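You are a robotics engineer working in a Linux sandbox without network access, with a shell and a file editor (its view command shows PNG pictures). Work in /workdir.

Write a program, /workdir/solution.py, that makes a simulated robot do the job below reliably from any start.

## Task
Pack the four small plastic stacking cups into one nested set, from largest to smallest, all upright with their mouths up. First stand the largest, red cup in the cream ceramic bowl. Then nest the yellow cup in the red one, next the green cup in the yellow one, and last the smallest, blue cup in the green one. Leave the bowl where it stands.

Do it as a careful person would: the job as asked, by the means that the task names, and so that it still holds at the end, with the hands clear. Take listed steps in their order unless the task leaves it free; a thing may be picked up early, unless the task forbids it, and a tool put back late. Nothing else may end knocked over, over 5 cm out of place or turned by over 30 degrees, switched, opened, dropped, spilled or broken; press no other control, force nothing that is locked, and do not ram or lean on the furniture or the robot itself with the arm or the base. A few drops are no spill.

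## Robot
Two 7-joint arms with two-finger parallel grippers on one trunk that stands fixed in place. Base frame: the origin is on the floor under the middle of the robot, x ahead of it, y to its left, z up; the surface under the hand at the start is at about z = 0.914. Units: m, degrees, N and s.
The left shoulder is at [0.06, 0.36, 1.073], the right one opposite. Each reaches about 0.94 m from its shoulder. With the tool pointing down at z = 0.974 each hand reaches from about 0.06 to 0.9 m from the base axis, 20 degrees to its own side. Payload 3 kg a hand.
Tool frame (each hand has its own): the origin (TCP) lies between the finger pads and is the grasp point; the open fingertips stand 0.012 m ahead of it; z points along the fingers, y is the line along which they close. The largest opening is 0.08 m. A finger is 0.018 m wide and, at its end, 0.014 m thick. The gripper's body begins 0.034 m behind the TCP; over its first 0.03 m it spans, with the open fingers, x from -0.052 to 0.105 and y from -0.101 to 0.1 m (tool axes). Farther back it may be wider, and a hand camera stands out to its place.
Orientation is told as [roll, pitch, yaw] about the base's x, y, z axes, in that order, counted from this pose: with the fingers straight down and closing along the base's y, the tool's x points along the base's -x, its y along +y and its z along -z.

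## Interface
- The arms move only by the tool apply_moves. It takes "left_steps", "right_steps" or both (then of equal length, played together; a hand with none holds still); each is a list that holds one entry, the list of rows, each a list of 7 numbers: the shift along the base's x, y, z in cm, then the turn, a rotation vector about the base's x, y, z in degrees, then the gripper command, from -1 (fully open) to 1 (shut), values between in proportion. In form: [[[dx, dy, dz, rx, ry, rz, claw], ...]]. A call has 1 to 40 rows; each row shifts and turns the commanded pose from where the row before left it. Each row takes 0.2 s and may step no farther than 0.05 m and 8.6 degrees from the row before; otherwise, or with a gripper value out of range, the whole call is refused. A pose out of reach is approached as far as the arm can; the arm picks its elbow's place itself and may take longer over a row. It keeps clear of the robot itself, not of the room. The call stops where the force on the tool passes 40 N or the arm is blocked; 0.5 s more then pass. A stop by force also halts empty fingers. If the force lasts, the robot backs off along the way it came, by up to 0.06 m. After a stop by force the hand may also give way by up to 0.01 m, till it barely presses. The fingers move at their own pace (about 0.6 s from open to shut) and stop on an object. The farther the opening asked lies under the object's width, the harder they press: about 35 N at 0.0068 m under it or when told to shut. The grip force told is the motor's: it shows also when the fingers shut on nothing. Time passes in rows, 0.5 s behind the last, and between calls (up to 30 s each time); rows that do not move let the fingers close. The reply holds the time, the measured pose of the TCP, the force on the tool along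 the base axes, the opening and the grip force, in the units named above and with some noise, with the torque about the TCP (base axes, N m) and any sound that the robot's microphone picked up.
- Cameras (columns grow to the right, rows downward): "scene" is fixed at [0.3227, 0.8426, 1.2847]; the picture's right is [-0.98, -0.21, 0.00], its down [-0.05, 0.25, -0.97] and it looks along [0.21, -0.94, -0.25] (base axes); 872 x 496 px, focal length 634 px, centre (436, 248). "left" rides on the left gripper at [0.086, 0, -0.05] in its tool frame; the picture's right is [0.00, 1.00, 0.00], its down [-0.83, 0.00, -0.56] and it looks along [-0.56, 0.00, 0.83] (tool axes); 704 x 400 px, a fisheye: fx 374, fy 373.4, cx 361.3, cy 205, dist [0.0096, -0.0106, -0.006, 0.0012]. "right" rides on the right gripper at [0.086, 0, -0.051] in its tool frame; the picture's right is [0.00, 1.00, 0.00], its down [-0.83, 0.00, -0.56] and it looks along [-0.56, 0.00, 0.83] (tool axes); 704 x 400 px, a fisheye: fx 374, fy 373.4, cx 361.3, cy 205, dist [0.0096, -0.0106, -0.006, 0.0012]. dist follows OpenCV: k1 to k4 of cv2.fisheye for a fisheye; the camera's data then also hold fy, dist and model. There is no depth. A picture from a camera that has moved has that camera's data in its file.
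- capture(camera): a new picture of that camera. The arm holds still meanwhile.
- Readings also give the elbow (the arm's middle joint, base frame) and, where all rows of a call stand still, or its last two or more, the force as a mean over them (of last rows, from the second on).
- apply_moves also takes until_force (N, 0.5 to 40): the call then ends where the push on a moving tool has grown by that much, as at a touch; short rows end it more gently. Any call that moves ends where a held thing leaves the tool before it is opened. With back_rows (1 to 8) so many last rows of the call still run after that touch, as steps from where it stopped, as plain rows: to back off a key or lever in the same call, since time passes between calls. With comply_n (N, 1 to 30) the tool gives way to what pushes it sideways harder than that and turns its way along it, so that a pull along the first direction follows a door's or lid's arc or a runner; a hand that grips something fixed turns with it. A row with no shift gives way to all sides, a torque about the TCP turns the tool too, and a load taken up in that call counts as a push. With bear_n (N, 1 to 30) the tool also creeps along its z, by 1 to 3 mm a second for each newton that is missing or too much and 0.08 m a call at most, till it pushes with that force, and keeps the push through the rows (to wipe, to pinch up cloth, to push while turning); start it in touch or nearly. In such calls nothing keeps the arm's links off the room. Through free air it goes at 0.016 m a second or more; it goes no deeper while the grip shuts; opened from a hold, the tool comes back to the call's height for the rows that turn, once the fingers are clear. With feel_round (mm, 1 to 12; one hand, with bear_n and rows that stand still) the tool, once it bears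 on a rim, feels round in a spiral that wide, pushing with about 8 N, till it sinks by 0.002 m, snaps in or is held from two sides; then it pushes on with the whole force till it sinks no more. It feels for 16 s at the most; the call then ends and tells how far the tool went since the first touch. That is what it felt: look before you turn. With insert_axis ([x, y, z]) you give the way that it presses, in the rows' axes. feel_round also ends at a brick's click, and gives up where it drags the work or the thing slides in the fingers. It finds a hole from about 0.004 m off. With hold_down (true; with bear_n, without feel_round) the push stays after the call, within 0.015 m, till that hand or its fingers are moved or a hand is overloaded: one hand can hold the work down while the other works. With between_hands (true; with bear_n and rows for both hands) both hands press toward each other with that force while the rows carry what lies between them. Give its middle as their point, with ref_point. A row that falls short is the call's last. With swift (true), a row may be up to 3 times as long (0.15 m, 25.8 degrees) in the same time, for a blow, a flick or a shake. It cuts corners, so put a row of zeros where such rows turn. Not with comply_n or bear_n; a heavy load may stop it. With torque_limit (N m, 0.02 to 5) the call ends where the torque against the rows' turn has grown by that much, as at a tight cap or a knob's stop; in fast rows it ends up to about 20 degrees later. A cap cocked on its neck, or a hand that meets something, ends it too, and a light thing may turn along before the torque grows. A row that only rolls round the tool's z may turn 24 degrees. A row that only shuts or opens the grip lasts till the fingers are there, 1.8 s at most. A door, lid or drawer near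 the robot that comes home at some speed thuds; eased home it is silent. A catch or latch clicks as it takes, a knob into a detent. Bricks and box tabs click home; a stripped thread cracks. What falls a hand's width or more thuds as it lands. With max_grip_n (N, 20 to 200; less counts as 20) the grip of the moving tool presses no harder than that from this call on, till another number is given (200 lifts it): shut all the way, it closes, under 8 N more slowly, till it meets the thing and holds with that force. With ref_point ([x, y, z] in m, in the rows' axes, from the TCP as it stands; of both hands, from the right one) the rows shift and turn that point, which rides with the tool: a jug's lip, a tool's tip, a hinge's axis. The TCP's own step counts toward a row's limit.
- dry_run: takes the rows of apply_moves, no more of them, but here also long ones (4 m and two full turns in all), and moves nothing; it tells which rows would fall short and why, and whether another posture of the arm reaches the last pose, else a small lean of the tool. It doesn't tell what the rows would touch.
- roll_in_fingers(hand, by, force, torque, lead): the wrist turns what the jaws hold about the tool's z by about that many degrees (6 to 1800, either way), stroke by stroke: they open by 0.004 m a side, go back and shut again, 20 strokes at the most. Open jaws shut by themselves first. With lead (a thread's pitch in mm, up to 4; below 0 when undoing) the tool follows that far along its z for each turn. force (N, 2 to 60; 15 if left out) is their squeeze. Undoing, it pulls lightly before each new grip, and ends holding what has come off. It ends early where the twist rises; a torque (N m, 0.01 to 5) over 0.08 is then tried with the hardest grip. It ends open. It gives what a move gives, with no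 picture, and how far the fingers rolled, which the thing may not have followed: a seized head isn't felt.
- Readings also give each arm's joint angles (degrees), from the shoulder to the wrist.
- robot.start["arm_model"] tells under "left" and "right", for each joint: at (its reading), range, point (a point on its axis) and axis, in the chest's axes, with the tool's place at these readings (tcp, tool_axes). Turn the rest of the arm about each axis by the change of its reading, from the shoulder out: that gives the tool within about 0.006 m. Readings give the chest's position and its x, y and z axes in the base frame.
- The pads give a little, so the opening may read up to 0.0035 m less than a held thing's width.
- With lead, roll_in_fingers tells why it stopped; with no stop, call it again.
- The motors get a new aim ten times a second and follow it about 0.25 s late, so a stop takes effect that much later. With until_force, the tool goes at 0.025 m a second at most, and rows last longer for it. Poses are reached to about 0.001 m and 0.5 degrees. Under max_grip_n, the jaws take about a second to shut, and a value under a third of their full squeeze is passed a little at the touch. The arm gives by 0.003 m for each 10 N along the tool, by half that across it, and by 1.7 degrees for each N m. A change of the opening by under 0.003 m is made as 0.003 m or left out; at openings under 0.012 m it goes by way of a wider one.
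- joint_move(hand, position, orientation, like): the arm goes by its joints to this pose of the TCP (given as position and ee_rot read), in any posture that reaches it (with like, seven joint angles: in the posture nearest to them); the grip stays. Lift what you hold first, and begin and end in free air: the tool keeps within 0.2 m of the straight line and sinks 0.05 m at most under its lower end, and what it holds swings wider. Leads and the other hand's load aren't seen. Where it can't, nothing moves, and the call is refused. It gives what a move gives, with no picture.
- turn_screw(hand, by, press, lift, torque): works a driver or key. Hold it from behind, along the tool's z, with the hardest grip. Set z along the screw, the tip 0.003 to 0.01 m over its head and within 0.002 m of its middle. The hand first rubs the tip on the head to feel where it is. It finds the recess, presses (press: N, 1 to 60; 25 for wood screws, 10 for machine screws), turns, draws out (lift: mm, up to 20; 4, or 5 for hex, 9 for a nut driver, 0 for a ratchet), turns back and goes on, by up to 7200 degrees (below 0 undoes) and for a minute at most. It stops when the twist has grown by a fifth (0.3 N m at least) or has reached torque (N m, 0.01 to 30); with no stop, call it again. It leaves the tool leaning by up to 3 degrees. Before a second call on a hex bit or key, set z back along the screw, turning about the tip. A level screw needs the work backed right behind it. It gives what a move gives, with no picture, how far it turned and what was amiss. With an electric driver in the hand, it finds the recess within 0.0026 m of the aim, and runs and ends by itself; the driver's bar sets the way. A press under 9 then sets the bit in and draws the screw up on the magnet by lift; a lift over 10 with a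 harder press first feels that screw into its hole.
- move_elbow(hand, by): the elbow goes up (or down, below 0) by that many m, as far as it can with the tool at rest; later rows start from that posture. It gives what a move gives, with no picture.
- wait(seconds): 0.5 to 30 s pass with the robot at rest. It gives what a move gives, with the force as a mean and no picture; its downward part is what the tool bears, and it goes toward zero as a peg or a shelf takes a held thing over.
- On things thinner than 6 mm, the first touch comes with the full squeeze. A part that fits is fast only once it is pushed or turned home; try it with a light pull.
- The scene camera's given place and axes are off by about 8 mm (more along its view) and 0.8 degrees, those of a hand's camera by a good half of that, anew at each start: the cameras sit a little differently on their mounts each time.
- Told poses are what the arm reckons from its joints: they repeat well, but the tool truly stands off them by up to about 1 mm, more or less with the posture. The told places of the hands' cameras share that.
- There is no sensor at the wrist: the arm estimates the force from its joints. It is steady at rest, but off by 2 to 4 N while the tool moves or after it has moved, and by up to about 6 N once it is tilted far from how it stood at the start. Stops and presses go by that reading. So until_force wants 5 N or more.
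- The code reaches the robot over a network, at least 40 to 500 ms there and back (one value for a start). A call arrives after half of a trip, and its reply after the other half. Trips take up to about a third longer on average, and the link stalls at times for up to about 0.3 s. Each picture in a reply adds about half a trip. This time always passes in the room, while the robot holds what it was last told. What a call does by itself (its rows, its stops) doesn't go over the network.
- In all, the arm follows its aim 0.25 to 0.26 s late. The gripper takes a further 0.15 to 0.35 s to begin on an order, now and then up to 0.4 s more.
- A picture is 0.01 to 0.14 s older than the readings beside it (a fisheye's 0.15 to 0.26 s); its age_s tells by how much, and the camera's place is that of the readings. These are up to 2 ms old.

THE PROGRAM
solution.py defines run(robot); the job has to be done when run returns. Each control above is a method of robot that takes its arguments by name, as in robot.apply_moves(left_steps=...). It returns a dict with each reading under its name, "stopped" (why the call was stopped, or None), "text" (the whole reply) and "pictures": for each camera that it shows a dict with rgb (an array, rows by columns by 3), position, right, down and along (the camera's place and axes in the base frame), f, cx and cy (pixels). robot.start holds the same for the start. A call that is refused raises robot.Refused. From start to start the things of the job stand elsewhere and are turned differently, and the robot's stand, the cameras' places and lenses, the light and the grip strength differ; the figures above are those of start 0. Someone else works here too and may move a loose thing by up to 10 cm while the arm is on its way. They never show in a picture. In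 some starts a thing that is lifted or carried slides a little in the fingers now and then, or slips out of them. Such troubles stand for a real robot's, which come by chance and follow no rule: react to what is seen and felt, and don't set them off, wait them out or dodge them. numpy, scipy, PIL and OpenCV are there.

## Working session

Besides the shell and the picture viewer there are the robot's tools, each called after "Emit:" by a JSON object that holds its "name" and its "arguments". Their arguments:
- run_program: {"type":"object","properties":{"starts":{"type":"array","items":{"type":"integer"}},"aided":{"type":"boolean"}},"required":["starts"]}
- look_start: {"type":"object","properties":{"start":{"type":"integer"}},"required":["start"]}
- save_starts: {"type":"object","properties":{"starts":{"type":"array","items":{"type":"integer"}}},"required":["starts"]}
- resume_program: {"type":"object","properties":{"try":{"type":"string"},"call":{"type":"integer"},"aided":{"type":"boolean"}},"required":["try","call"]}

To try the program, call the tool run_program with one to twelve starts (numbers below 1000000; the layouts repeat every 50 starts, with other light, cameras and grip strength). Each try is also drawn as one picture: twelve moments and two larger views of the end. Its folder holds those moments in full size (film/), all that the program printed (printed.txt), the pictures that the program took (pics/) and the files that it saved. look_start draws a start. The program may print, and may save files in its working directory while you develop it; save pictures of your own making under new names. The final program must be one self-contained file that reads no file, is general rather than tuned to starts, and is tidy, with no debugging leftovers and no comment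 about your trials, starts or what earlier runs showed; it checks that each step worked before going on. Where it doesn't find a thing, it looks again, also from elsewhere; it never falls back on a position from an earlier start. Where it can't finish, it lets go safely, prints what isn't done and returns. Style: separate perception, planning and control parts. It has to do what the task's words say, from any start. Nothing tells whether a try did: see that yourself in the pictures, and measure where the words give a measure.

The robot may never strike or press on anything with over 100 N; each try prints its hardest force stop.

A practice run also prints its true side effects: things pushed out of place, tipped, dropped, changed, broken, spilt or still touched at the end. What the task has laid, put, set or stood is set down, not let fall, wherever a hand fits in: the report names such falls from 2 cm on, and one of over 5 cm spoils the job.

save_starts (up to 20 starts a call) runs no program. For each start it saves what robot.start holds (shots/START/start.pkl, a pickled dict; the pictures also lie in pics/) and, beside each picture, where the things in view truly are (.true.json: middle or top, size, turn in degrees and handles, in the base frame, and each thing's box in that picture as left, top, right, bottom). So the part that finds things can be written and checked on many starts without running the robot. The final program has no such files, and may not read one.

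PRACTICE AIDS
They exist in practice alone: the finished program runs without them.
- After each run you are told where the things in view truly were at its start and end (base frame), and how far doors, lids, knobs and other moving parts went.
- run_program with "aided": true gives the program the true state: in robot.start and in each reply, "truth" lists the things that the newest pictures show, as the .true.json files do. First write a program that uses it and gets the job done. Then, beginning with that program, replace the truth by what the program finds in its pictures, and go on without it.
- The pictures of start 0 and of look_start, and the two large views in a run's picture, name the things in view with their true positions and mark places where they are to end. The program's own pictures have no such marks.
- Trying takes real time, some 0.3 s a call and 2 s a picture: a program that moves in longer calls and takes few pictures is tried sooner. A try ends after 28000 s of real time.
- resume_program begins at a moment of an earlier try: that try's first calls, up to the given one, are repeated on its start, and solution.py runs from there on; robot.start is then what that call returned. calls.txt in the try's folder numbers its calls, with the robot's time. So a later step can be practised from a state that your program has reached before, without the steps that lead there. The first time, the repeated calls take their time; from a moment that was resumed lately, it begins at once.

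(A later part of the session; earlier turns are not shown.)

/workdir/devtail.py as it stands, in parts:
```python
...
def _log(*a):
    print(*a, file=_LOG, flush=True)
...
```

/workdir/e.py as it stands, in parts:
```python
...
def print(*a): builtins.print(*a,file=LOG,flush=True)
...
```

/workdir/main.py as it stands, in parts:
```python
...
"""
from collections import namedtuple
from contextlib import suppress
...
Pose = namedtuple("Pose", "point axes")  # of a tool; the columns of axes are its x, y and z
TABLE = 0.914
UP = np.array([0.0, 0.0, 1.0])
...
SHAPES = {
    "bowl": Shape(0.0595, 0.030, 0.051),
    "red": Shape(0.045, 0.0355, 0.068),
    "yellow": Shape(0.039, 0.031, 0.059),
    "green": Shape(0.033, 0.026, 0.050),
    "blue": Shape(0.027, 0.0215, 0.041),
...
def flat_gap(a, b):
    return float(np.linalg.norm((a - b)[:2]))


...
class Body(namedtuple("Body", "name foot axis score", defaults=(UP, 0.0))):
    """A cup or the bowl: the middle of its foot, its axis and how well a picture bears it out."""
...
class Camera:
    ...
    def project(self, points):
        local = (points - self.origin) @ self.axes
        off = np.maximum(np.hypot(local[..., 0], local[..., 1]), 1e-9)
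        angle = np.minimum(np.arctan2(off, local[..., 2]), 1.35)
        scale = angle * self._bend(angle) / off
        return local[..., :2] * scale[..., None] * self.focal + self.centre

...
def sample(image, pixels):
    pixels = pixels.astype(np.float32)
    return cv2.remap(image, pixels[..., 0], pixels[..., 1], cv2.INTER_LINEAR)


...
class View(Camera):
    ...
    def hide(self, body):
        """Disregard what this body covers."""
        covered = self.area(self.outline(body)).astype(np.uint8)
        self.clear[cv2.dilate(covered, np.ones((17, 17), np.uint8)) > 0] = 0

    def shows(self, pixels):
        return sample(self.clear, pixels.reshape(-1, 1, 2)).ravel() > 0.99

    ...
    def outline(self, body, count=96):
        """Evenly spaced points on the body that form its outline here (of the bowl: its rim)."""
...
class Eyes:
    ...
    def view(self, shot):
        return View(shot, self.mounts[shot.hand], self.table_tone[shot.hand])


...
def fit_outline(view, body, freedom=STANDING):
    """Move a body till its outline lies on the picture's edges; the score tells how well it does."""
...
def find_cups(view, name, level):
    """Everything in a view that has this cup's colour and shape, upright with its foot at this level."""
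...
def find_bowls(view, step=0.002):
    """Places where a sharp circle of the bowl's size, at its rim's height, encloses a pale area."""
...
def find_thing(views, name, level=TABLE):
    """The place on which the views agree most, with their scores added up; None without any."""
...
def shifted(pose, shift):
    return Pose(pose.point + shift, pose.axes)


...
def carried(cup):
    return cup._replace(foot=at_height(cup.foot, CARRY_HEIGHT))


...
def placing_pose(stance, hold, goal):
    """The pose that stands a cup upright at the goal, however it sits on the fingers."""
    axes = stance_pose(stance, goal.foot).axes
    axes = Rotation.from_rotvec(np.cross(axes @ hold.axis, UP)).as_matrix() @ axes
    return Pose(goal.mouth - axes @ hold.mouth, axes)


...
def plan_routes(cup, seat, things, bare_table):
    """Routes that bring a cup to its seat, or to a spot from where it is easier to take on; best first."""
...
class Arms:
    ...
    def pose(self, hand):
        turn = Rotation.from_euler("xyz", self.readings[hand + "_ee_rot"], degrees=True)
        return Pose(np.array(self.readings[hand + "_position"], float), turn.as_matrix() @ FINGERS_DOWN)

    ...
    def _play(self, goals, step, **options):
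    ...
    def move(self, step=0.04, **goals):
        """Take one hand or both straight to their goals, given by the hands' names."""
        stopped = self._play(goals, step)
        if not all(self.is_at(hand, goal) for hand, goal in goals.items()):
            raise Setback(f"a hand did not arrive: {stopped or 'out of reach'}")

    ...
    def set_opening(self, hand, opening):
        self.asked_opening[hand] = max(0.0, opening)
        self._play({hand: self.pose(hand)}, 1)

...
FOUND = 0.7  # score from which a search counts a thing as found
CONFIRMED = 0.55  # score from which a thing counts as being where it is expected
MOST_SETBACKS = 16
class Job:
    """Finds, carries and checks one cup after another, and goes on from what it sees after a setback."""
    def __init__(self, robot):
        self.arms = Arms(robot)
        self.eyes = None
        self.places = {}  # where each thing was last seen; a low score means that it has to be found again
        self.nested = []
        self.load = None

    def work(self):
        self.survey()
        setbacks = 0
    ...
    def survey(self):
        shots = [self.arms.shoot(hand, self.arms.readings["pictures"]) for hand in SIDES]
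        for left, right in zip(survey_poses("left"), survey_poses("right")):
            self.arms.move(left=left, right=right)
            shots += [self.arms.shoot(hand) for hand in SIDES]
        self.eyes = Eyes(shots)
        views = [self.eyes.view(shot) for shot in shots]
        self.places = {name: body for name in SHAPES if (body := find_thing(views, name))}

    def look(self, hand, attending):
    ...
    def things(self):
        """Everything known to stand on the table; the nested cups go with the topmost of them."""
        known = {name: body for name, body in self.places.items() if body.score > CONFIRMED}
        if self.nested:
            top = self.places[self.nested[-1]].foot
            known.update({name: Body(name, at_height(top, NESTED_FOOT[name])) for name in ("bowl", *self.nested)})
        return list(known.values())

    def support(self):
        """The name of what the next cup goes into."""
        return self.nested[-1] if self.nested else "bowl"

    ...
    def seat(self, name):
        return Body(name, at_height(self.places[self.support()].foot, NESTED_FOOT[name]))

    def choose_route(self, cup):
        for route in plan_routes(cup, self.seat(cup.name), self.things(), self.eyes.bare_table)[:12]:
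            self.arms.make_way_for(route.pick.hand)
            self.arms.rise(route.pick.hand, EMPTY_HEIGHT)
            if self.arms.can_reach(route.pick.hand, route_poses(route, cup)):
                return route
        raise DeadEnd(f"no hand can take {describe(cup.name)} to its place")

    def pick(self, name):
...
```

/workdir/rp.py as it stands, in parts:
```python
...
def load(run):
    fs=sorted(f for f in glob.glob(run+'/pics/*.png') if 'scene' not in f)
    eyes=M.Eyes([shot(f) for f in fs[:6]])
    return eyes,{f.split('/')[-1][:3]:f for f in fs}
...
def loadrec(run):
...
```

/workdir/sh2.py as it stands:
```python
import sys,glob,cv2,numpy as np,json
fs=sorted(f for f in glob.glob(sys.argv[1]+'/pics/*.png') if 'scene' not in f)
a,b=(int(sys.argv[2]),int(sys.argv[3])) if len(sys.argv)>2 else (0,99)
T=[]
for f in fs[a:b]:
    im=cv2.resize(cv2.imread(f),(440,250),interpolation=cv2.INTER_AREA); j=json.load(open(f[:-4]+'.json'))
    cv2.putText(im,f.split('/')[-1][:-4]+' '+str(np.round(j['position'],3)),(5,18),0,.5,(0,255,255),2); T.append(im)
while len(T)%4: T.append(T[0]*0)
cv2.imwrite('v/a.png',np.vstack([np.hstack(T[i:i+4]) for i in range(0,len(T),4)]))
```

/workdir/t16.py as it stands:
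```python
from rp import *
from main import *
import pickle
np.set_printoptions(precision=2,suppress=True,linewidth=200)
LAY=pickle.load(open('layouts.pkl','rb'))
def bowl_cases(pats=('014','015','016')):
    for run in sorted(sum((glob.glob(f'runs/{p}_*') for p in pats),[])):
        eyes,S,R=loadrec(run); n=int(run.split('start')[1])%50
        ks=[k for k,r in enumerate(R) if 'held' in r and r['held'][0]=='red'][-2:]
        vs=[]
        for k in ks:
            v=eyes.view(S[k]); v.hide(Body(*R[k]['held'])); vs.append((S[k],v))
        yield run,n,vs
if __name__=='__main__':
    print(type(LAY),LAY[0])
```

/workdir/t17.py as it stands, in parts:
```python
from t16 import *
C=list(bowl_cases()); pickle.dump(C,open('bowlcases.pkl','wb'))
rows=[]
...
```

View /workdir/v/a.png

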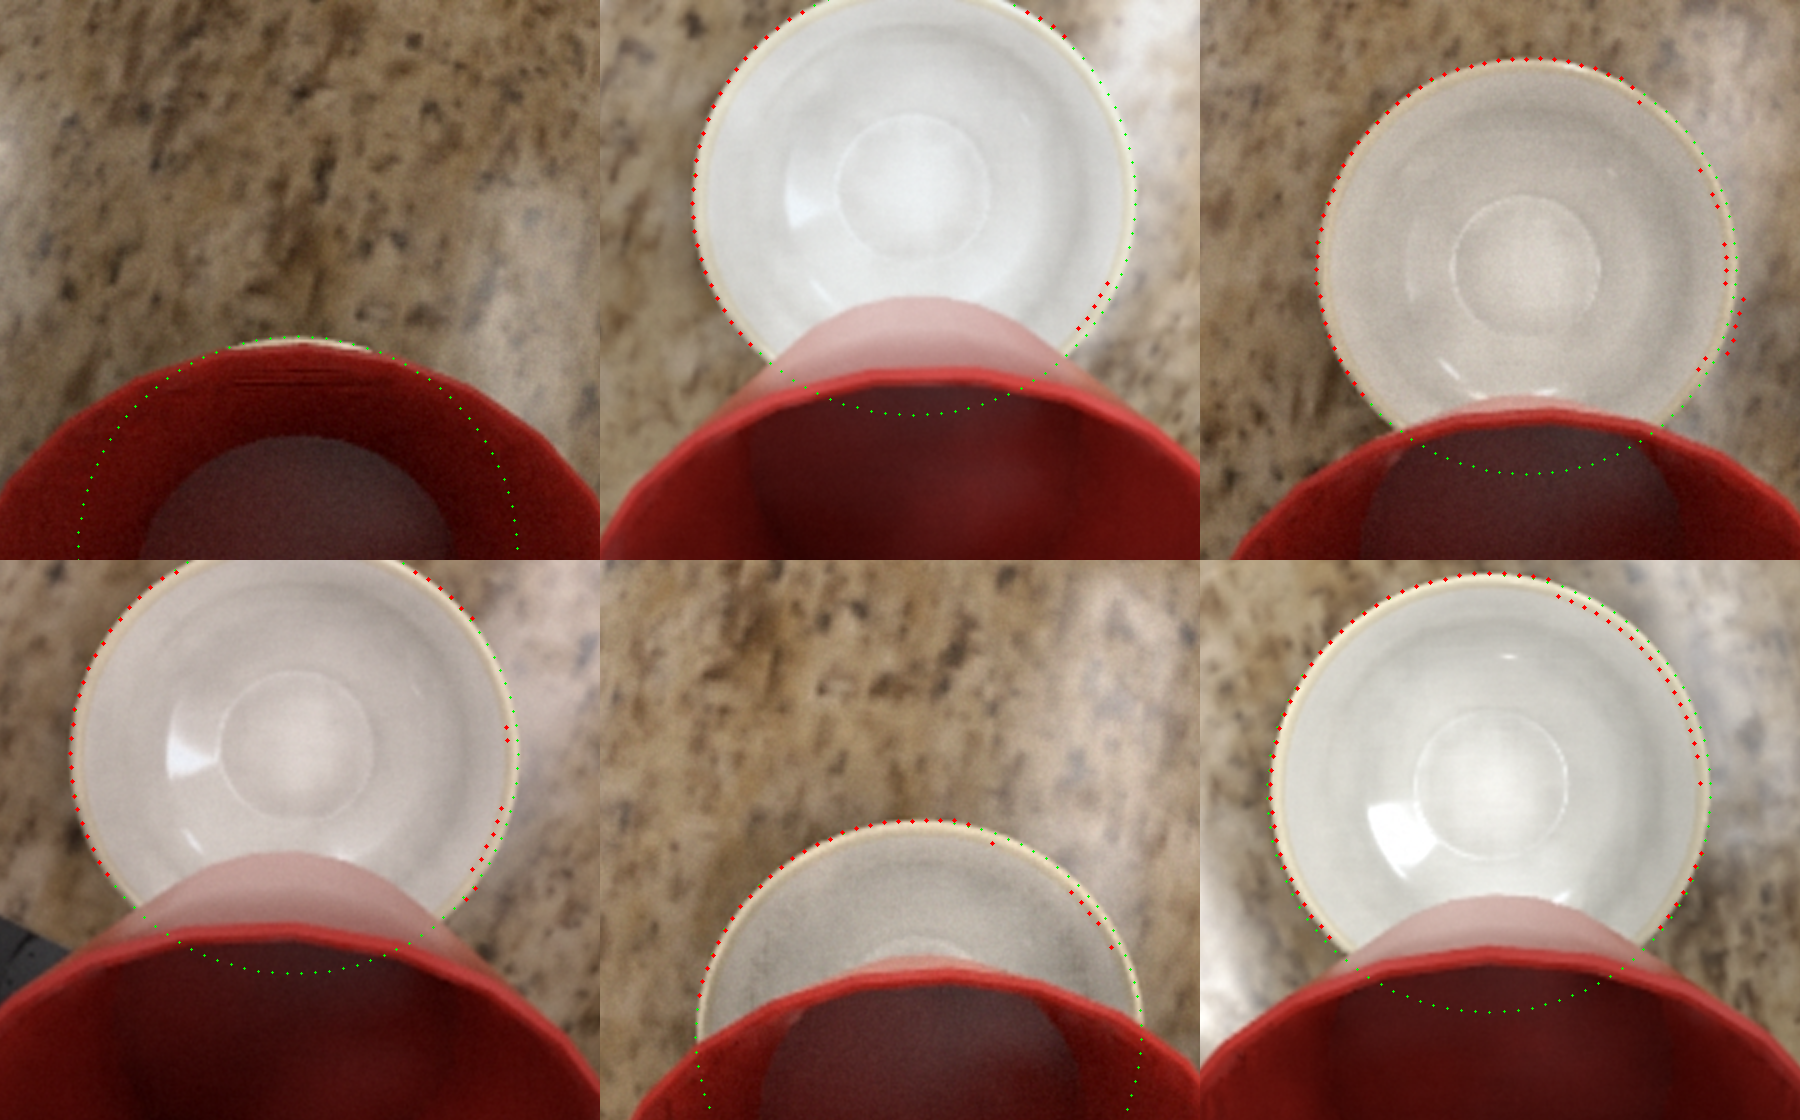

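```bash
cd /workdir && cat > t18.py <<'E'
from t16 import *
import main
C=pickle.load(open('bowlcases.pkl','rb')); rng=np.random.default_rng(0)
def evaluate():
    good={0:[],1:[]};bad={0:[],1:[]};err={0:[],1:[]}
    for run,n,vs in C:
        t=Body('bowl',np.array([*LAY[n]['bowl'][:2],TABLE]))
        for j,(s,v) in enumerate(vs):
            if v.shows(v.project(v.outline(t))).mean()<0.33: continue
            for _ in range(3):
                b=main.fit_outline(v,t._replace(foot=t.foot+np.r_[rng.normal(0,.003,2),0])); good[j].append(b.score); err[j].append(1e3*flat_gap(b.foot,t.foot))
            for _ in range(12):
                a=rng.uniform(0,6.28); d=rng.uniform(.015,.1); g=t._replace(foot=t.foot+[d*np.cos(a),d*np.sin(a),0])
                b=main.fit_outline(v,g)
                if flat_gap(b.foot,t.foot)>0.006: bad[j].append((b.score,1e3*flat_gap(b.foot,t.foot),1e3*flat_gap(b.foot,g.foot)))
    for j in(0,1):
        print(j,'good',np.sort(good[j])[:12:2],'med',np.median(good[j]),'err med/max',np.median(err[j]).round(1),np.sort(err[j])[-6::2]); B=np.array(sorted(bad[j])[-8:]); print('  bad',len(bad[j]),B.T)
if __name__=='__main__': evaluate()
E
python3 t18.py; python3 - <<'E'
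import os,sys; os.chdir('/workdir'); sys.path.insert(0,'.')
from t16 import *
import matplotlib; matplotlib.use('Agg'); import matplotlib.pyplot as plt
C=pickle.load(open('bowlcases.pkl','rb'))
fig,ax=plt.subplots(1,3,figsize=(16,6))
for run,n,vs in C:
    s,v=vs[0]; b=fit_outline(v,Body('bowl',np.array([*LAY[n]['bowl'][:2],TABLE])))
    px=v.project(v.outline(b)); c=px.mean(0); nm=(px-c)/np.linalg.norm(px-c,axis=1,keepdims=True); o=np.arange(-16,8,.5)
    P=sample(v.tone,(px[:,None]+o[:,None]*nm[:,None])[v.shows(px)]); m=np.median(P,0)
    for k in range(3): ax[k].plot(o,m[:,k])
plt.savefig('v/a.png',dpi=80)
E
```

```text
0 good [0.58 0.58 0.63 0.63 0.63 0.67] med 0.813404050144648 err med/max 1.3 [3.08 3.1  3.18]
  bad 267 [[  0.25   0.25   0.26   0.27   0.29   0.32   0.46   0.49]
 [ 28.89  77.13   7.15  10.29 111.42  15.91   7.27   6.73]
 [ 37.39   9.31  41.47  26.74  27.07  43.61  51.24  53.96]]
1 good [0.66 0.66 0.71 0.74 0.74 0.77] med 0.8928571428571429 err med/max 1.2 [2.98 3.   3.4 ]
  bad 277 [[  0.23   0.25   0.25   0.27   0.27   0.28   0.29   0.3 ]
 [ 87.68 107.09 129.67  64.31 118.51  95.84 117.41  95.83]
 [ 26.38  35.48  37.13   1.89  21.7    9.58  18.71  23.91]]Traceback (most recent call last):
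  File "<stdin>", line 3, in <module>
ModuleNotFoundError: No module named 'matplotlib'
```

```bash
cd /workdir && cat > t19.py <<'E'
from t16 import *
rng=np.random.default_rng(1); OUT={}; SV={}
for run in sorted(glob.glob('runs/01[456]_*')):
    eyes,S,R=loadrec(run); n=int(run.split('start')[1])%50; k=-1
    vs=[eyes.view(s) for s in S[:6]]
    for name in SHAPES:
        t=np.array([*LAY[n][name][:2],TABLE])
        c=[b for v in vs for b in (find_bowls(v) if name=='bowl' else find_cups(v,name,TABLE))]
        f=[b for b in c if flat_gap(b.foot,t)>0.03]
        SV.setdefault(name,[]).append((sum(b.score for b in c if flat_gap(b.foot,t)<=0.03),max([sum(o.score for o in f if flat_gap(o.foot,b.foot)<.025) for b in f],default=0)))
    for l in open(run+'/log.txt'):
        w=l.split()
        if w[0]=='shot': k=int(w[1])
        if w[0]=='CONFIRM' and w[1]!='bowl' and float(l.split('score ')[1][:4])>0.6:
            t=Body(w[1],np.array([float(x) for x in l.split('[')[-1].strip(']\n ').split()])); v=eyes.view(S[k])
            if 'held' in R[k]: v.hide(Body(*R[k]['held']))
            for _ in range(3):
                a=rng.uniform(0,6.28); d=rng.uniform(.01,.08); g=t._replace(foot=t.foot+[d*np.cos(a),d*np.sin(a),0]); b=fit_outline(v,g)
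                if flat_gap(b.foot,t.foot)>0.005: OUT.setdefault((w[1],w[2]),[]).append((b.score,1e3*flat_gap(b.foot,t.foot),1e3*flat_gap(b.foot,g.foot)))
for k in sorted(OUT): print(k,len(OUT[k]),np.array(sorted(OUT[k])[-3:]).T.tolist().__repr__()[:0],np.array(sorted(OUT[k])[-3:]).ravel())
for k,a in SV.items(): a=np.array(a); print(k,'true',np.sort(a[:,0])[:5],'false',np.sort(a[:,1])[-5:])
E
time python3 t19.py
```

```text
('blue', '0.004') 81  [ 0.17 12.22 16.97  0.29 11.94 25.39  0.36 12.72 29.54]
('blue', '0.015') 83  [ 0.08  9.92 18.31  0.1   8.04 18.51  0.11  7.45 21.15]
('green', '0.004') 112  [ 0.67 14.08 23.33  0.68 15.6  23.87  0.72 17.89 19.97]
('green', '0.007') 58  [ 0.65 12.88 29.74  0.66 12.61 22.15  0.66  8.23 20.99]
('green', '0.015') 169  [ 0.53  7.87 24.43  0.55  7.5  21.54  0.56  8.63 16.61]
('red', '0.004') 88  [ 0.28 16.32 31.44  0.44 18.97 23.46  0.64  6.88 40.57]
('red', '0.007') 45  [ 0.46 16.75 24.68  0.48 17.81 23.89  0.5  17.87 15.28]
('red', '0.015') 133  [ 0.2   5.23 39.33  0.24 45.99 29.7   0.47  9.79 29.27]
('yellow', '0.004') 89  [ 0.46  7.01 23.12  0.5   6.12 52.71  0.54  6.22 25.77]
('yellow', '0.007') 46  [ 0.56  7.02 22.8   0.61 11.86 24.38  0.7   7.76 25.29]
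('yellow', '0.015') 155  [ 0.29  9.29 24.98  0.3  17.24 22.51  0.58  6.78 28.98]
bowl true [1.   1.56 2.   2.44 2.72] false [0.4  0.47 0.51 0.56 0.6 ]
red true [1.   1.98 2.98 2.98 3.8 ] false [0.   0.   0.   0.05 0.1 ]
yellow true [1.   1.87 1.92 1.98 2.72] false [0. 0. 0. 0. 0.]
green true [2.   2.84 2.87 3.   3.  ] false [0.11 0.14 0.26 0.29 0.35]
blue true [1.04 1.24 1.43 1.44 1.57] false [0.   0.   0.   0.   0.89]
real	0m54.653s
user	0m52.205s
sys	0m3.197s
```

```bash
cd /workdir && python3 - <<'E'
s=open('main.py').read()
def rep(a,b):
    global s
    assert s.count(a)==1,(s.count(a),a)
    s=s.replace(a,b)
rep("CONFIRMED = 0.55 ","CONFIRMED = 0.42 ")
rep('''        self.places = {name: body for name in SHAPES if (body := find_thing(views, name))}
''','''        self.places = {name: body for name in SHAPES if (body := find_thing(views, name)) and body.score > FOUND}
''')
rep("from collections import namedtuple","from collections import Counter, namedtuple")
rep('''        self.load = None

    def work''','''        self.load = None
        self.attempts = Counter()  # per cup and stance, so that one that keeps failing gives way to another

    def work''')
rep('''        for route in plan_routes(cup, self.seat(cup.name), self.things(), self.eyes.bare_table)[:12]:
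''','''        routes = plan_routes(cup, self.seat(cup.name), self.things(), self.eyes.bare_table)
        routes.sort(key=lambda route: route.cost + 2 * self.attempts[cup.name, route.pick] ** 2)
        for route in routes[:12]:
''')
rep('''                return route
        raise DeadEnd''','''                self.attempts[cup.name, route.pick] += 1
                return route
        raise DeadEnd''')
open('main.py','w').write(s)
E
cat > faults.py <<'E'


# ===== development fault injection, chosen by where the bowl stands =====
_done = set()
def _once(tag):
    if tag in _done: return False
    _done.add(tag); _log("FAULT", tag); print("FAULT", tag); return True
_KEY = {}
_survey0 = Job.survey
def _survey(self):
    _survey0(self)
    b = self.places["bowl"].foot
    table = {"offset": (0.58, -0.049), "rim": (0.595, -0.087), "drop": (0.539, 0.137), "moved": (0.546, 0.006), "missed": (0.563, -0.082), "slide": (0.601, -0.005)}
    _KEY["f"] = min(table, key=lambda k: np.hypot(*(np.array(table[k]) - b[:2])))
    if _KEY["f"] == "missed" and _once("missed"):
        del self.places["bowl"], self.places["blue"]
        self.places["green"] = self.places["green"]._replace(foot=self.places["green"].foot + [0.0, 0.25, 0])
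Job.survey = _survey
_set0 = Job.set_down
def _set(self, stance, goal):
    off = {("offset", "red"): [0.008, 0, 0], ("offset", "yellow"): [0, 0.007, 0], ("offset", "green"): [-0.007, 0, 0], ("offset", "blue"): [0.005, -0.005, 0],
           ("rim", "red"): [0.0, 0.035, 0], ("rim", "green"): [0.02, 0, 0]}.get((_KEY["f"], goal.name))
    if off and _once("off " + goal.name):
        goal = goal._replace(foot=goal.foot + off)
        self.arms.move(**{stance.hand: placing_pose(stance, self.load.hold, carried(goal))})
    _set0(self, stance, goal)
Job.set_down = _set
_deliver0 = Job.deliver
def _deliver(self):
    name, hand = self.load.origin.name, self.load.route.pick.hand
    if _KEY["f"] == "drop" and name in ("yellow", "blue") and _once("drop " + name):
        p = self.arms.pose(hand); asked = self.arms.asked_opening[hand]
        self.arms.move(**{hand: shifted(p, np.array([0.02, 0.0, 0.03 if name == "yellow" else 0.09]))})
        self.arms.set_opening(hand, asked - 0.018); self.arms.set_opening(hand, asked)
    if _KEY["f"] == "moved" and name != "blue" and _once("moved " + name):
        b = self.places[self.support()]
        self.places[b.name] = b._replace(foot=b.foot + {"red": [0.06, 0.05, 0], "yellow": [-0.09, 0.0, 0], "green": [0.0, -0.1, 0]}[name])
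    if _KEY["f"] == "slide" and _once("slide " + name):
        p = self.arms.pose(hand); Q = Rotation.from_rotvec(np.radians({"red": 10, "yellow": -10, "green": 10, "blue": -10}[name]) * p.axes[:, 1]).as_matrix()
        c = p.point + 0.008 * p.axes[:, 2]
        self.arms._play({hand: Pose(c + Q @ (p.point - c) - 0.001 * UP, Q @ p.axes)}, 0.002)
    _deliver0(self)
Job.deliver = _deliver
E
cat main.py devtail.py faults.py > solution.py; python3 -c "import solution"; rm log.txt
```

```text
(no output)
```

Emit:
{"name": "run_program", "arguments": {"starts": [21,22,23,24,29,33]}}

```text
start 21: the program ran to its end; ended at 235 s after 168 calls; force stops 0; side effects: none; picture: runs/017_start21/film.png
truly, at the start (base frame, m): stacking cup middle [0.567, 0.134, 0.948], turned 99.0 degrees; side bowl middle [0.58, -0.049, 0.94], turned 122.0 degrees; stacking cup middle [0.747, -0.258, 0.943], turned -84.0 degrees; stacking cup middle [0.786, 0.329, 0.939], turned 41.0 degrees; stacking cup middle [0.794, -0.032, 0.934], turned 14.0 degrees; paper plate middle [0.81, -0.475, 0.924], turned 90.0 degrees; chocolate cookie middle [0.818, -0.482, 0.924], turned 90.0 degrees
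truly, at the end (base frame, m): stacking cup middle [0.58, -0.052, 0.961], turned 59.0 degrees; side bowl middle [0.58, -0.052, 0.94], turned 121.0 degrees; stacking cup middle [0.58, -0.052, 0.961], turned -82.0 degrees; stacking cup middle [0.579, -0.053, 0.96], turned -7.0 degrees; stacking cup middle [0.578, -0.053, 0.96], turned 14.0 degrees; paper plate middle [0.81, -0.475, 0.924], turned 90.0 degrees; chocolate cookie middle [0.818, -0.482, 0.924], turned 90.0 degrees
FAULT off red
FAULT off yellow
FAULT off green
FAULT off blue
Setback: the blue cup does not stand as it should.
Setback: the blue cup is not where it was.
Setback: the blue cup is not where it was.
Setback: the blue cup is not where it was.
Setback: the blue cup is not where it was.
Setback: the blue cup is not where it was.
Setback: the blue cup is not where it was.
All four cups are nested in the bowl.

start 22: the program ran to its end; ended at 129 s after 105 calls; force stops 0; side effects: none; picture: runs/017_start22/film.png
truly, at the start (base frame, m): stacking cup middle [0.549, 0.069, 0.948], turned 154.0 degrees; side bowl middle [0.595, -0.087, 0.94], turned -134.0 degrees; stacking cup middle [0.559, -0.314, 0.943], turned -63.0 degrees; stacking cup middle [0.832, -0.077, 0.939], turned 145.0 degrees; stacking cup middle [0.749, -0.165, 0.934], turned -99.0 degrees
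truly, at the end (base frame, m): stacking cup middle [0.594, -0.087, 0.961], turned 138.0 degrees; side bowl middle [0.595, -0.087, 0.94], turned -134.0 degrees; stacking cup middle [0.593, -0.087, 0.961], turned -34.0 degrees; stacking cup middle [0.594, -0.089, 0.96], turned 145.0 degrees; stacking cup middle [0.594, -0.089, 0.96], turned -89.0 degrees
FAULT off red
Setback: the red cup met something on its way down.
Setback: the yellow cup is not where it was.
Setback: the yellow cup is not where it was.
FAULT off green
All four cups are nested in the bowl.

start 23: the program ran to its end; ended at 201 s after 210 calls; force stops 0; side effects: none; picture: runs/017_start23/film.png
truly, at the start (base frame, m): stacking cup middle [0.406, 0.357, 0.948], turned 77.0 degrees; side bowl middle [0.539, 0.137, 0.94], turned -35.0 degrees; stacking cup middle [0.523, -0.359, 0.943], turned 117.0 degrees; stacking cup middle [0.688, 0.194, 0.939], turned -86.0 degrees; stacking cup middle [0.837, -0.164, 0.934], turned 75.0 degrees
truly, at the end (base frame, m): stacking cup middle [0.539, 0.137, 0.961], turned 57.0 degrees; side bowl middle [0.539, 0.137, 0.94], turned -35.0 degrees; stacking cup middle [0.539, 0.138, 0.961], turned -164.0 degrees; stacking cup middle [0.539, 0.137, 0.96], turned -78.0 degrees; stacking cup middle [0.772, -0.158, 0.937], turned 85.0 degrees; paper plate middle [0.66, -0.625, 0.924], turned 90.0 degrees; chocolate cookie middle [0.668, -0.632, 0.924], turned 90.0 degrees; glass plant bowl middle [0.845, -0.6, 0.976], turned 90.0 degrees
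FAULT drop yellow
Setback: the yellow cup is not on the fingers.
FAULT drop blue
Setback: the blue cup is not on the fingers.
Setback: the fingers did not get into the blue cup.
Setback: the blue cup is not where it was.
Setback: the blue cup is not where it was.
Setback: the fingers did not get into the blue cup.
Setback: the blue cup is not where it was.
Setback: the blue cup is not where it was.
Setback: the fingers did not get into the blue cup.
Setback: the blue cup is not where it was.
Setback: the blue cup is not where it was.
Setback: the blue cup is not where it was.
Setback: the blue cup is not where it was.
Setback: the blue cup is not where it was.
Setback: the fingers did not get into the blue cup.
Setback: the blue cup is not where it was.
Setback: the blue cup is not where it was.
Not done: too many setbacks. Cups not nested: blue.

start 24: the program ran to its end; ended at 142 s after 101 calls; force stops 0; side effects: none; picture: runs/017_start24/film.png
truly, at the start (base frame, m): stacking cup middle [0.663, 0.298, 0.948], turned -67.0 degrees; side bowl middle [0.546, 0.006, 0.94], turned -20.0 degrees; stacking cup middle [0.73, -0.3, 0.943], turned -85.0 degrees; stacking cup middle [0.789, -0.082, 0.939], turned -154.0 degrees; stacking cup middle [0.935, -0.363, 0.934], turned 29.0 degrees
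truly, at the end (base frame, m): stacking cup middle [0.547, 0.007, 0.961], turned -96.0 degrees; side bowl middle [0.547, 0.006, 0.94], turned -20.0 degrees; stacking cup middle [0.547, 0.007, 0.961], turned -48.0 degrees; stacking cup middle [0.546, 0.008, 0.96], turned -138.0 degrees; stacking cup middle [0.546, 0.008, 0.96], turned 63.0 degrees
truly, parts that move: wrap top drawer slides from 0 (shut) to 430 (open) mm: 0 at the start, 0 to 0 on the way, 0 at the end
FAULT moved red
Setback: the bowl is not where it was.
Setback: the yellow cup is not where it was.
FAULT moved yellow
Setback: the red cup is not where it was.
FAULT moved green
Setback: the yellow cup is not where it was.
All four cups are nested in the bowl.

start 29: the program ran to its end; ended at 168 s after 99 calls; force stops 0; side effects: none; picture: runs/017_start29/film.png
truly, at the start (base frame, m): stacking cup middle [0.543, 0.257, 0.948], turned -179.0 degrees; side bowl middle [0.563, -0.082, 0.94], turned 56.0 degrees; stacking cup middle [0.711, -0.355, 0.943], turned 135.0 degrees; stacking cup middle [0.727, -0.009, 0.939], turned -106.0 degrees; stacking cup middle [0.761, -0.25, 0.934], turned -22.0 degrees
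truly, at the end (base frame, m): stacking cup middle [0.563, -0.082, 0.961], turned 151.0 degrees; side bowl middle [0.563, -0.082, 0.94], turned 56.0 degrees; stacking cup middle [0.564, -0.082, 0.961], turned 154.0 degrees; stacking cup middle [0.565, -0.082, 0.96], turned -106.0 degrees; stacking cup middle [0.566, -0.083, 0.96], turned -2.0 degrees
FAULT missed
Setback: the yellow cup is not where it was.
All four cups are nested in the bowl.

start 33: the program ran to its end; ended at 133 s after 104 calls; force stops 0; side effects: none; picture: runs/017_start33/film.png
truly, at the start (base frame, m): stacking cup middle [0.704, 0.378, 0.948], turned 113.0 degrees; side bowl middle [0.601, -0.005, 0.94], turned -54.0 degrees; stacking cup middle [0.528, -0.288, 0.943], turned -100.0 degrees; stacking cup middle [0.777, 0.137, 0.939], turned 54.0 degrees; stacking cup middle [0.791, -0.35, 0.934], turned 76.0 degrees
truly, at the end (base frame, m): stacking cup middle [0.602, -0.005, 0.961], turned 84.0 degrees; side bowl middle [0.602, -0.005, 0.94], turned -54.0 degrees; stacking cup middle [0.602, -0.006, 0.961], turned -63.0 degrees; stacking cup middle [0.602, -0.007, 0.96], turned 37.0 degrees; stacking cup middle [0.603, -0.007, 0.96], turned 108.0 degrees
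FAULT slide red
Note: the red cup has slid on the fingers.
Setback: the yellow cup is not where it was.
Setback: the yellow cup is not where it was.
FAULT slide yellow
FAULT slide green
FAULT slide blue
All four cups are nested in the bowl.
```

```bash
cd /workdir && sed -n '/FAULT drop blue/,$p' runs/017_start23/log.txt | grep -v "^  shot" | grep -E "CONFIRM|stopped|FAULT" | cut -c1-150 | head -24; echo; sed -n '/FAULT off red/,$p' runs/017_start21/log.txt | grep -E "CONFIRM blue|stopped|FAULT|PLACED|LETGO|PICKED" | cut -c1-170; echo; grep -E "FAULT|SLIDE|LETGO|PLACED" runs/017_start33/log.txt; ls runs/017_start23/pics/*.png | wc -l; python3 sh2.py runs/017_start23 33 45
```

```text
FAULT drop blue
CONFIRM blue 0.015 d [-1.1 -2.4] score 0.43 shown 1.00 [ 0.7716 -0.1622  0.914 ]
CONFIRM blue 0.004 d [-3.3  0.6] score 0.43 shown 0.69 [ 0.7683 -0.1616  0.914 ]
  move 128.8 right to [ 0.7702 -0.1625  0.9558] err [ 0.2  0.8 22. ] F [1.7, -0.4, 1.2] w 0.0 {'until_force': 8} stopped in row 2 (right hand): the fo
CONFIRM blue 0.015 d [3.3 0.3] score 0.41 shown 1.00 [ 0.7716 -0.1613  0.914 ]
CONFIRM blue 0.015 d [-2.6 -2.2] score 0.36 shown 1.00 [ 0.7697 -0.1612  0.914 ]
CONFIRM blue 0.015 d [ 0.1 -1.6] score 0.43 shown 1.00 [ 0.7707 -0.1609  0.914 ]
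CONFIRM blue 0.004 d [-2.7  0.4] score 0.44 shown 0.70 [ 0.7681 -0.1604  0.914 ]
  move 143.9 right to [ 0.7698 -0.1612  0.9556] err [ 0.7  0.3 22. ] F [4.3, 1.7, 0.5] w 0.0 {'until_force': 8} stopped in row 2 (right hand): the for
CONFIRM blue 0.015 d [2.  0.2] score 0.42 shown 1.00 [ 0.77   -0.1603  0.914 ]
CONFIRM blue 0.015 d [-0.8 -2.3] score 0.41 shown 1.00 [ 0.7707 -0.1606  0.914 ]
CONFIRM blue 0.015 d [-0.4  0.7] score 0.47 shown 1.00 [ 0.7702 -0.159   0.914 ]
CONFIRM blue 0.004 d [-0.4 -2. ] score 0.43 shown 0.71 [ 0.7697 -0.1609  0.914 ]
  move 157.8 right to [ 0.7697 -0.1591  0.9553] err [ 0.1  0.4 21.9] F [1.4, 0.0, 0.2] w 0.0 {'until_force': 8} stopped in row 2 (right hand): the for
CONFIRM blue 0.015 d [-1.4 -1. ] score 0.39 shown 1.00 [ 0.7683 -0.1619  0.914 ]
CONFIRM blue 0.015 d [ 2.8 -2. ] score 0.52 shown 1.00 [ 0.7726 -0.1623  0.914 ]
CONFIRM blue 0.004 d [-4.3  1.1] score 0.43 shown 0.71 [ 0.7683 -0.1612  0.914 ]
CONFIRM blue 0.015 d [ 0.7 -0.3] score 0.36 shown 1.00 [ 0.769  -0.1615  0.914 ]
CONFIRM blue 0.015 d [-1.2 -1.1] score 0.47 shown 1.00 [ 0.7685 -0.161   0.914 ]
CONFIRM blue 0.004 d [ 0.  -1.5] score 0.42 shown 0.70 [ 0.7685 -0.1624  0.914 ]
CONFIRM blue 0.015 d [-2.3 -2. ] score 0.39 shown 1.00 [ 0.7693 -0.1616  0.914 ]
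CONFIRM blue 0.015 d [ 1.3 -1. ] score 0.51 shown 1.00 [ 0.7714 -0.1615  0.914 ]
CONFIRM blue 0.004 d [-1.6 -0.4] score 0.42 shown 0.72 [ 0.7698 -0.1619  0.914 ]
  move 188.1 right to [ 0.7714 -0.1615  0.955 ] err [ 1.4  0.7 21.1] F [2.7, -0.5, 2.4] w 0.0 {'until_force': 8} stopped in row 2 (right hand): the fo

FAULT off red
  move 33.7 left to [ 0.5871 -0.0498  0.9878] err [-0.1 -0.3 11.4] F [-0.6, -2.7, 3.9] w 0.0488 {'until_force': 6} stopped in row 6 (left hand): the force on the tool cha
LETGO red foot [ 0.5878 -0.0512  0.9304] dz 3.4
PLACED red d [-2.4  1.3 -5.6] score 1.00
PICKED yellow Stance(hand='right', lean=12, swing=0) Stance(hand='right', lean=12, swing=0) cost 1.3 goal [ 0.5777 -0.0494  0.9315]
FAULT off yellow
  move 64.0 right to [ 0.5768 -0.0419  0.9833] err [ 0.6  0.1 10.6] F [-0.1, -1.4, 2.7] w 0.0371 {'until_force': 6} stopped in row 6 (right hand): the force on the tool c
LETGO yellow foot [ 0.5787 -0.0409  0.9341] dz 2.6
PLACED yellow d [ 0.5 -2.1 -4.8] score 0.83
PICKED green Stance(hand='left', lean=12, swing=0) Stance(hand='left', lean=12, swing=0) cost 1.4 goal [ 0.5785 -0.0502  0.935 ]
FAULT off green
  move 93.9 left to [ 0.5713 -0.0499  0.9778] err [0.7 0.4 9.3] F [-0.6, -1.3, 3.4] w 0.0257 {'until_force': 6} stopped in row 7 (left hand): the force on the tool change
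LETGO green foot [ 0.573  -0.0504  0.9363] dz 1.3
PLACED green d [-1.8  0.6  0.8] score 1.00
CONFIRM blue 0.015 d [ 1.4 -3.8] score 1.00 shown 1.00 [ 0.7945 -0.0304  0.914 ]
CONFIRM blue 0.004 d [-1.  -1.5] score 0.79 shown 0.70 [ 0.7936 -0.0319  0.914 ]
PICKED blue Stance(hand='right', lean=12, swing=0) Stance(hand='right', lean=12, swing=0) cost 1.4 goal [ 0.5776 -0.0502  0.939 ]
FAULT off blue
  move 126.6 right to [ 0.5812 -0.0539  0.9728] err [-0.1 -0.6  8.6] F [0.7, 3.4, 1.8] w 0.0133 {'until_force': 6} stopped in row 7 (right hand): the force on the tool ch
LETGO blue foot [ 0.5822 -0.0535  0.9396] dz 0.6
PLACED blue d [ 5.3 -4.6  2.9] score 0.98
CONFIRM blue 0.015 d [ 0.1 -3.3] score 1.00 shown 1.00 [ 0.5828 -0.0561  0.939 ]
CONFIRM blue 0.004 d [-11.    6.4] score 0.29 shown 0.69 [ 0.5718 -0.0497  0.939 ]
CONFIRM blue 0.015 d [0.5 0. ] score 1.00 shown 1.00 [ 0.5825 -0.0537  0.939 ]
CONFIRM blue 0.004 d [-12.3  -8.1] score 0.32 shown 0.70 [ 0.5702 -0.0617  0.939 ]
CONFIRM blue 0.015 d [-0.4 -2.6] score 1.00 shown 1.00 [ 0.5828 -0.0558  0.939 ]
CONFIRM blue 0.004 d [-10.5   6.6] score 0.29 shown 0.69 [ 0.5723 -0.0492  0.939 ]
CONFIRM blue 0.015 d [-0.7 -0.3] score 0.95 shown 1.00 [ 0.5817 -0.0538  0.939 ]
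CONFIRM blue 0.004 d [-4.8 -3.1] score 0.50 shown 0.70 [ 0.5769 -0.0569  0.939 ]
CONFIRM blue 0.015 d [5.9 3.8] score 1.00 shown 1.00 [ 0.5828 -0.0531  0.939 ]
CONFIRM blue 0.004 d [-9.4 -5.8] score 0.35 shown 0.68 [ 0.5735 -0.0589  0.939 ]
CONFIRM blue 0.015 d [-0.2 -3.1] score 0.92 shown 1.00 [ 0.5825 -0.0562  0.939 ]
CONFIRM blue 0.004 d [-13.2   9.1] score 0.27 shown 0.71 [ 0.5693 -0.0471  0.939 ]
CONFIRM blue 0.015 d [-0.  -2.5] score 1.00 shown 1.00 [ 0.5825 -0.0559  0.939 ]
CONFIRM blue 0.004 d [-3.   1.2] score 0.44 shown 0.68 [ 0.5795 -0.0546  0.939 ]
PICKED blue Stance(hand='left', lean=16, swing=0) Stance(hand='left', lean=16, swing=0) cost 5.3 goal [ 0.5786 -0.0478  0.939 ]
  move 227.8 left to [ 0.5799 -0.0537  0.9729] err [ 0.7 -0.6  7.4] F [0.1, -1.4, -0.4] w 0.0137 {'until_force': 6} stopped in row 7 (left hand): the force on the tool ch
LETGO blue foot [ 0.582  -0.0552  0.9384] dz -0.6
PLACED blue d [-1.4 -0.7  3.8] score 1.00

FAULT slide red
SLIDE red alike 0.06 free 0.94 dfoot 2.1 dmouth 2.3
SLIDE red alike 0.07 free 0.98 dfoot 11.2 dmouth 3.8
LETGO red foot [ 0.5998 -0.0052  0.9305] dz 3.5
PLACED red d [-2.  -0.1 -3.4] score 0.97
FAULT slide yellow
SLIDE yellow alike 0.09 free 0.94 dfoot 2.6 dmouth 1.1
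SLIDE yellow alike 0.05 free 1.00 dfoot 3.7 dmouth 1.9
LETGO yellow foot [ 0.6034 -0.0049  0.933 ] dz 1.5
PLACED yellow d [ 2.3 -2.8 -3. ] score 0.95
FAULT slide green
SLIDE green alike 0.84 free 1.00 dfoot 1.9 dmouth 2.7
SLIDE green alike 0.86 free 0.96 dfoot 2.3 dmouth 2.8
LETGO green foot [ 0.601  -0.0064  0.9351] dz 0.1
PLACED green d [ 0.7 -2.3  4.3] score 1.00
FAULT slide blue
SLIDE blue alike 0.57 free 0.98 dfoot 3.2 dmouth 2.7
SLIDE blue alike 0.64 free 1.00 dfoot 2.9 dmouth 3.2
LETGO blue foot [ 0.6054 -0.0063  0.9386] dz -0.4
PLACED blue d [ 1.6 -0.8  1.7] score 0.94
74
```

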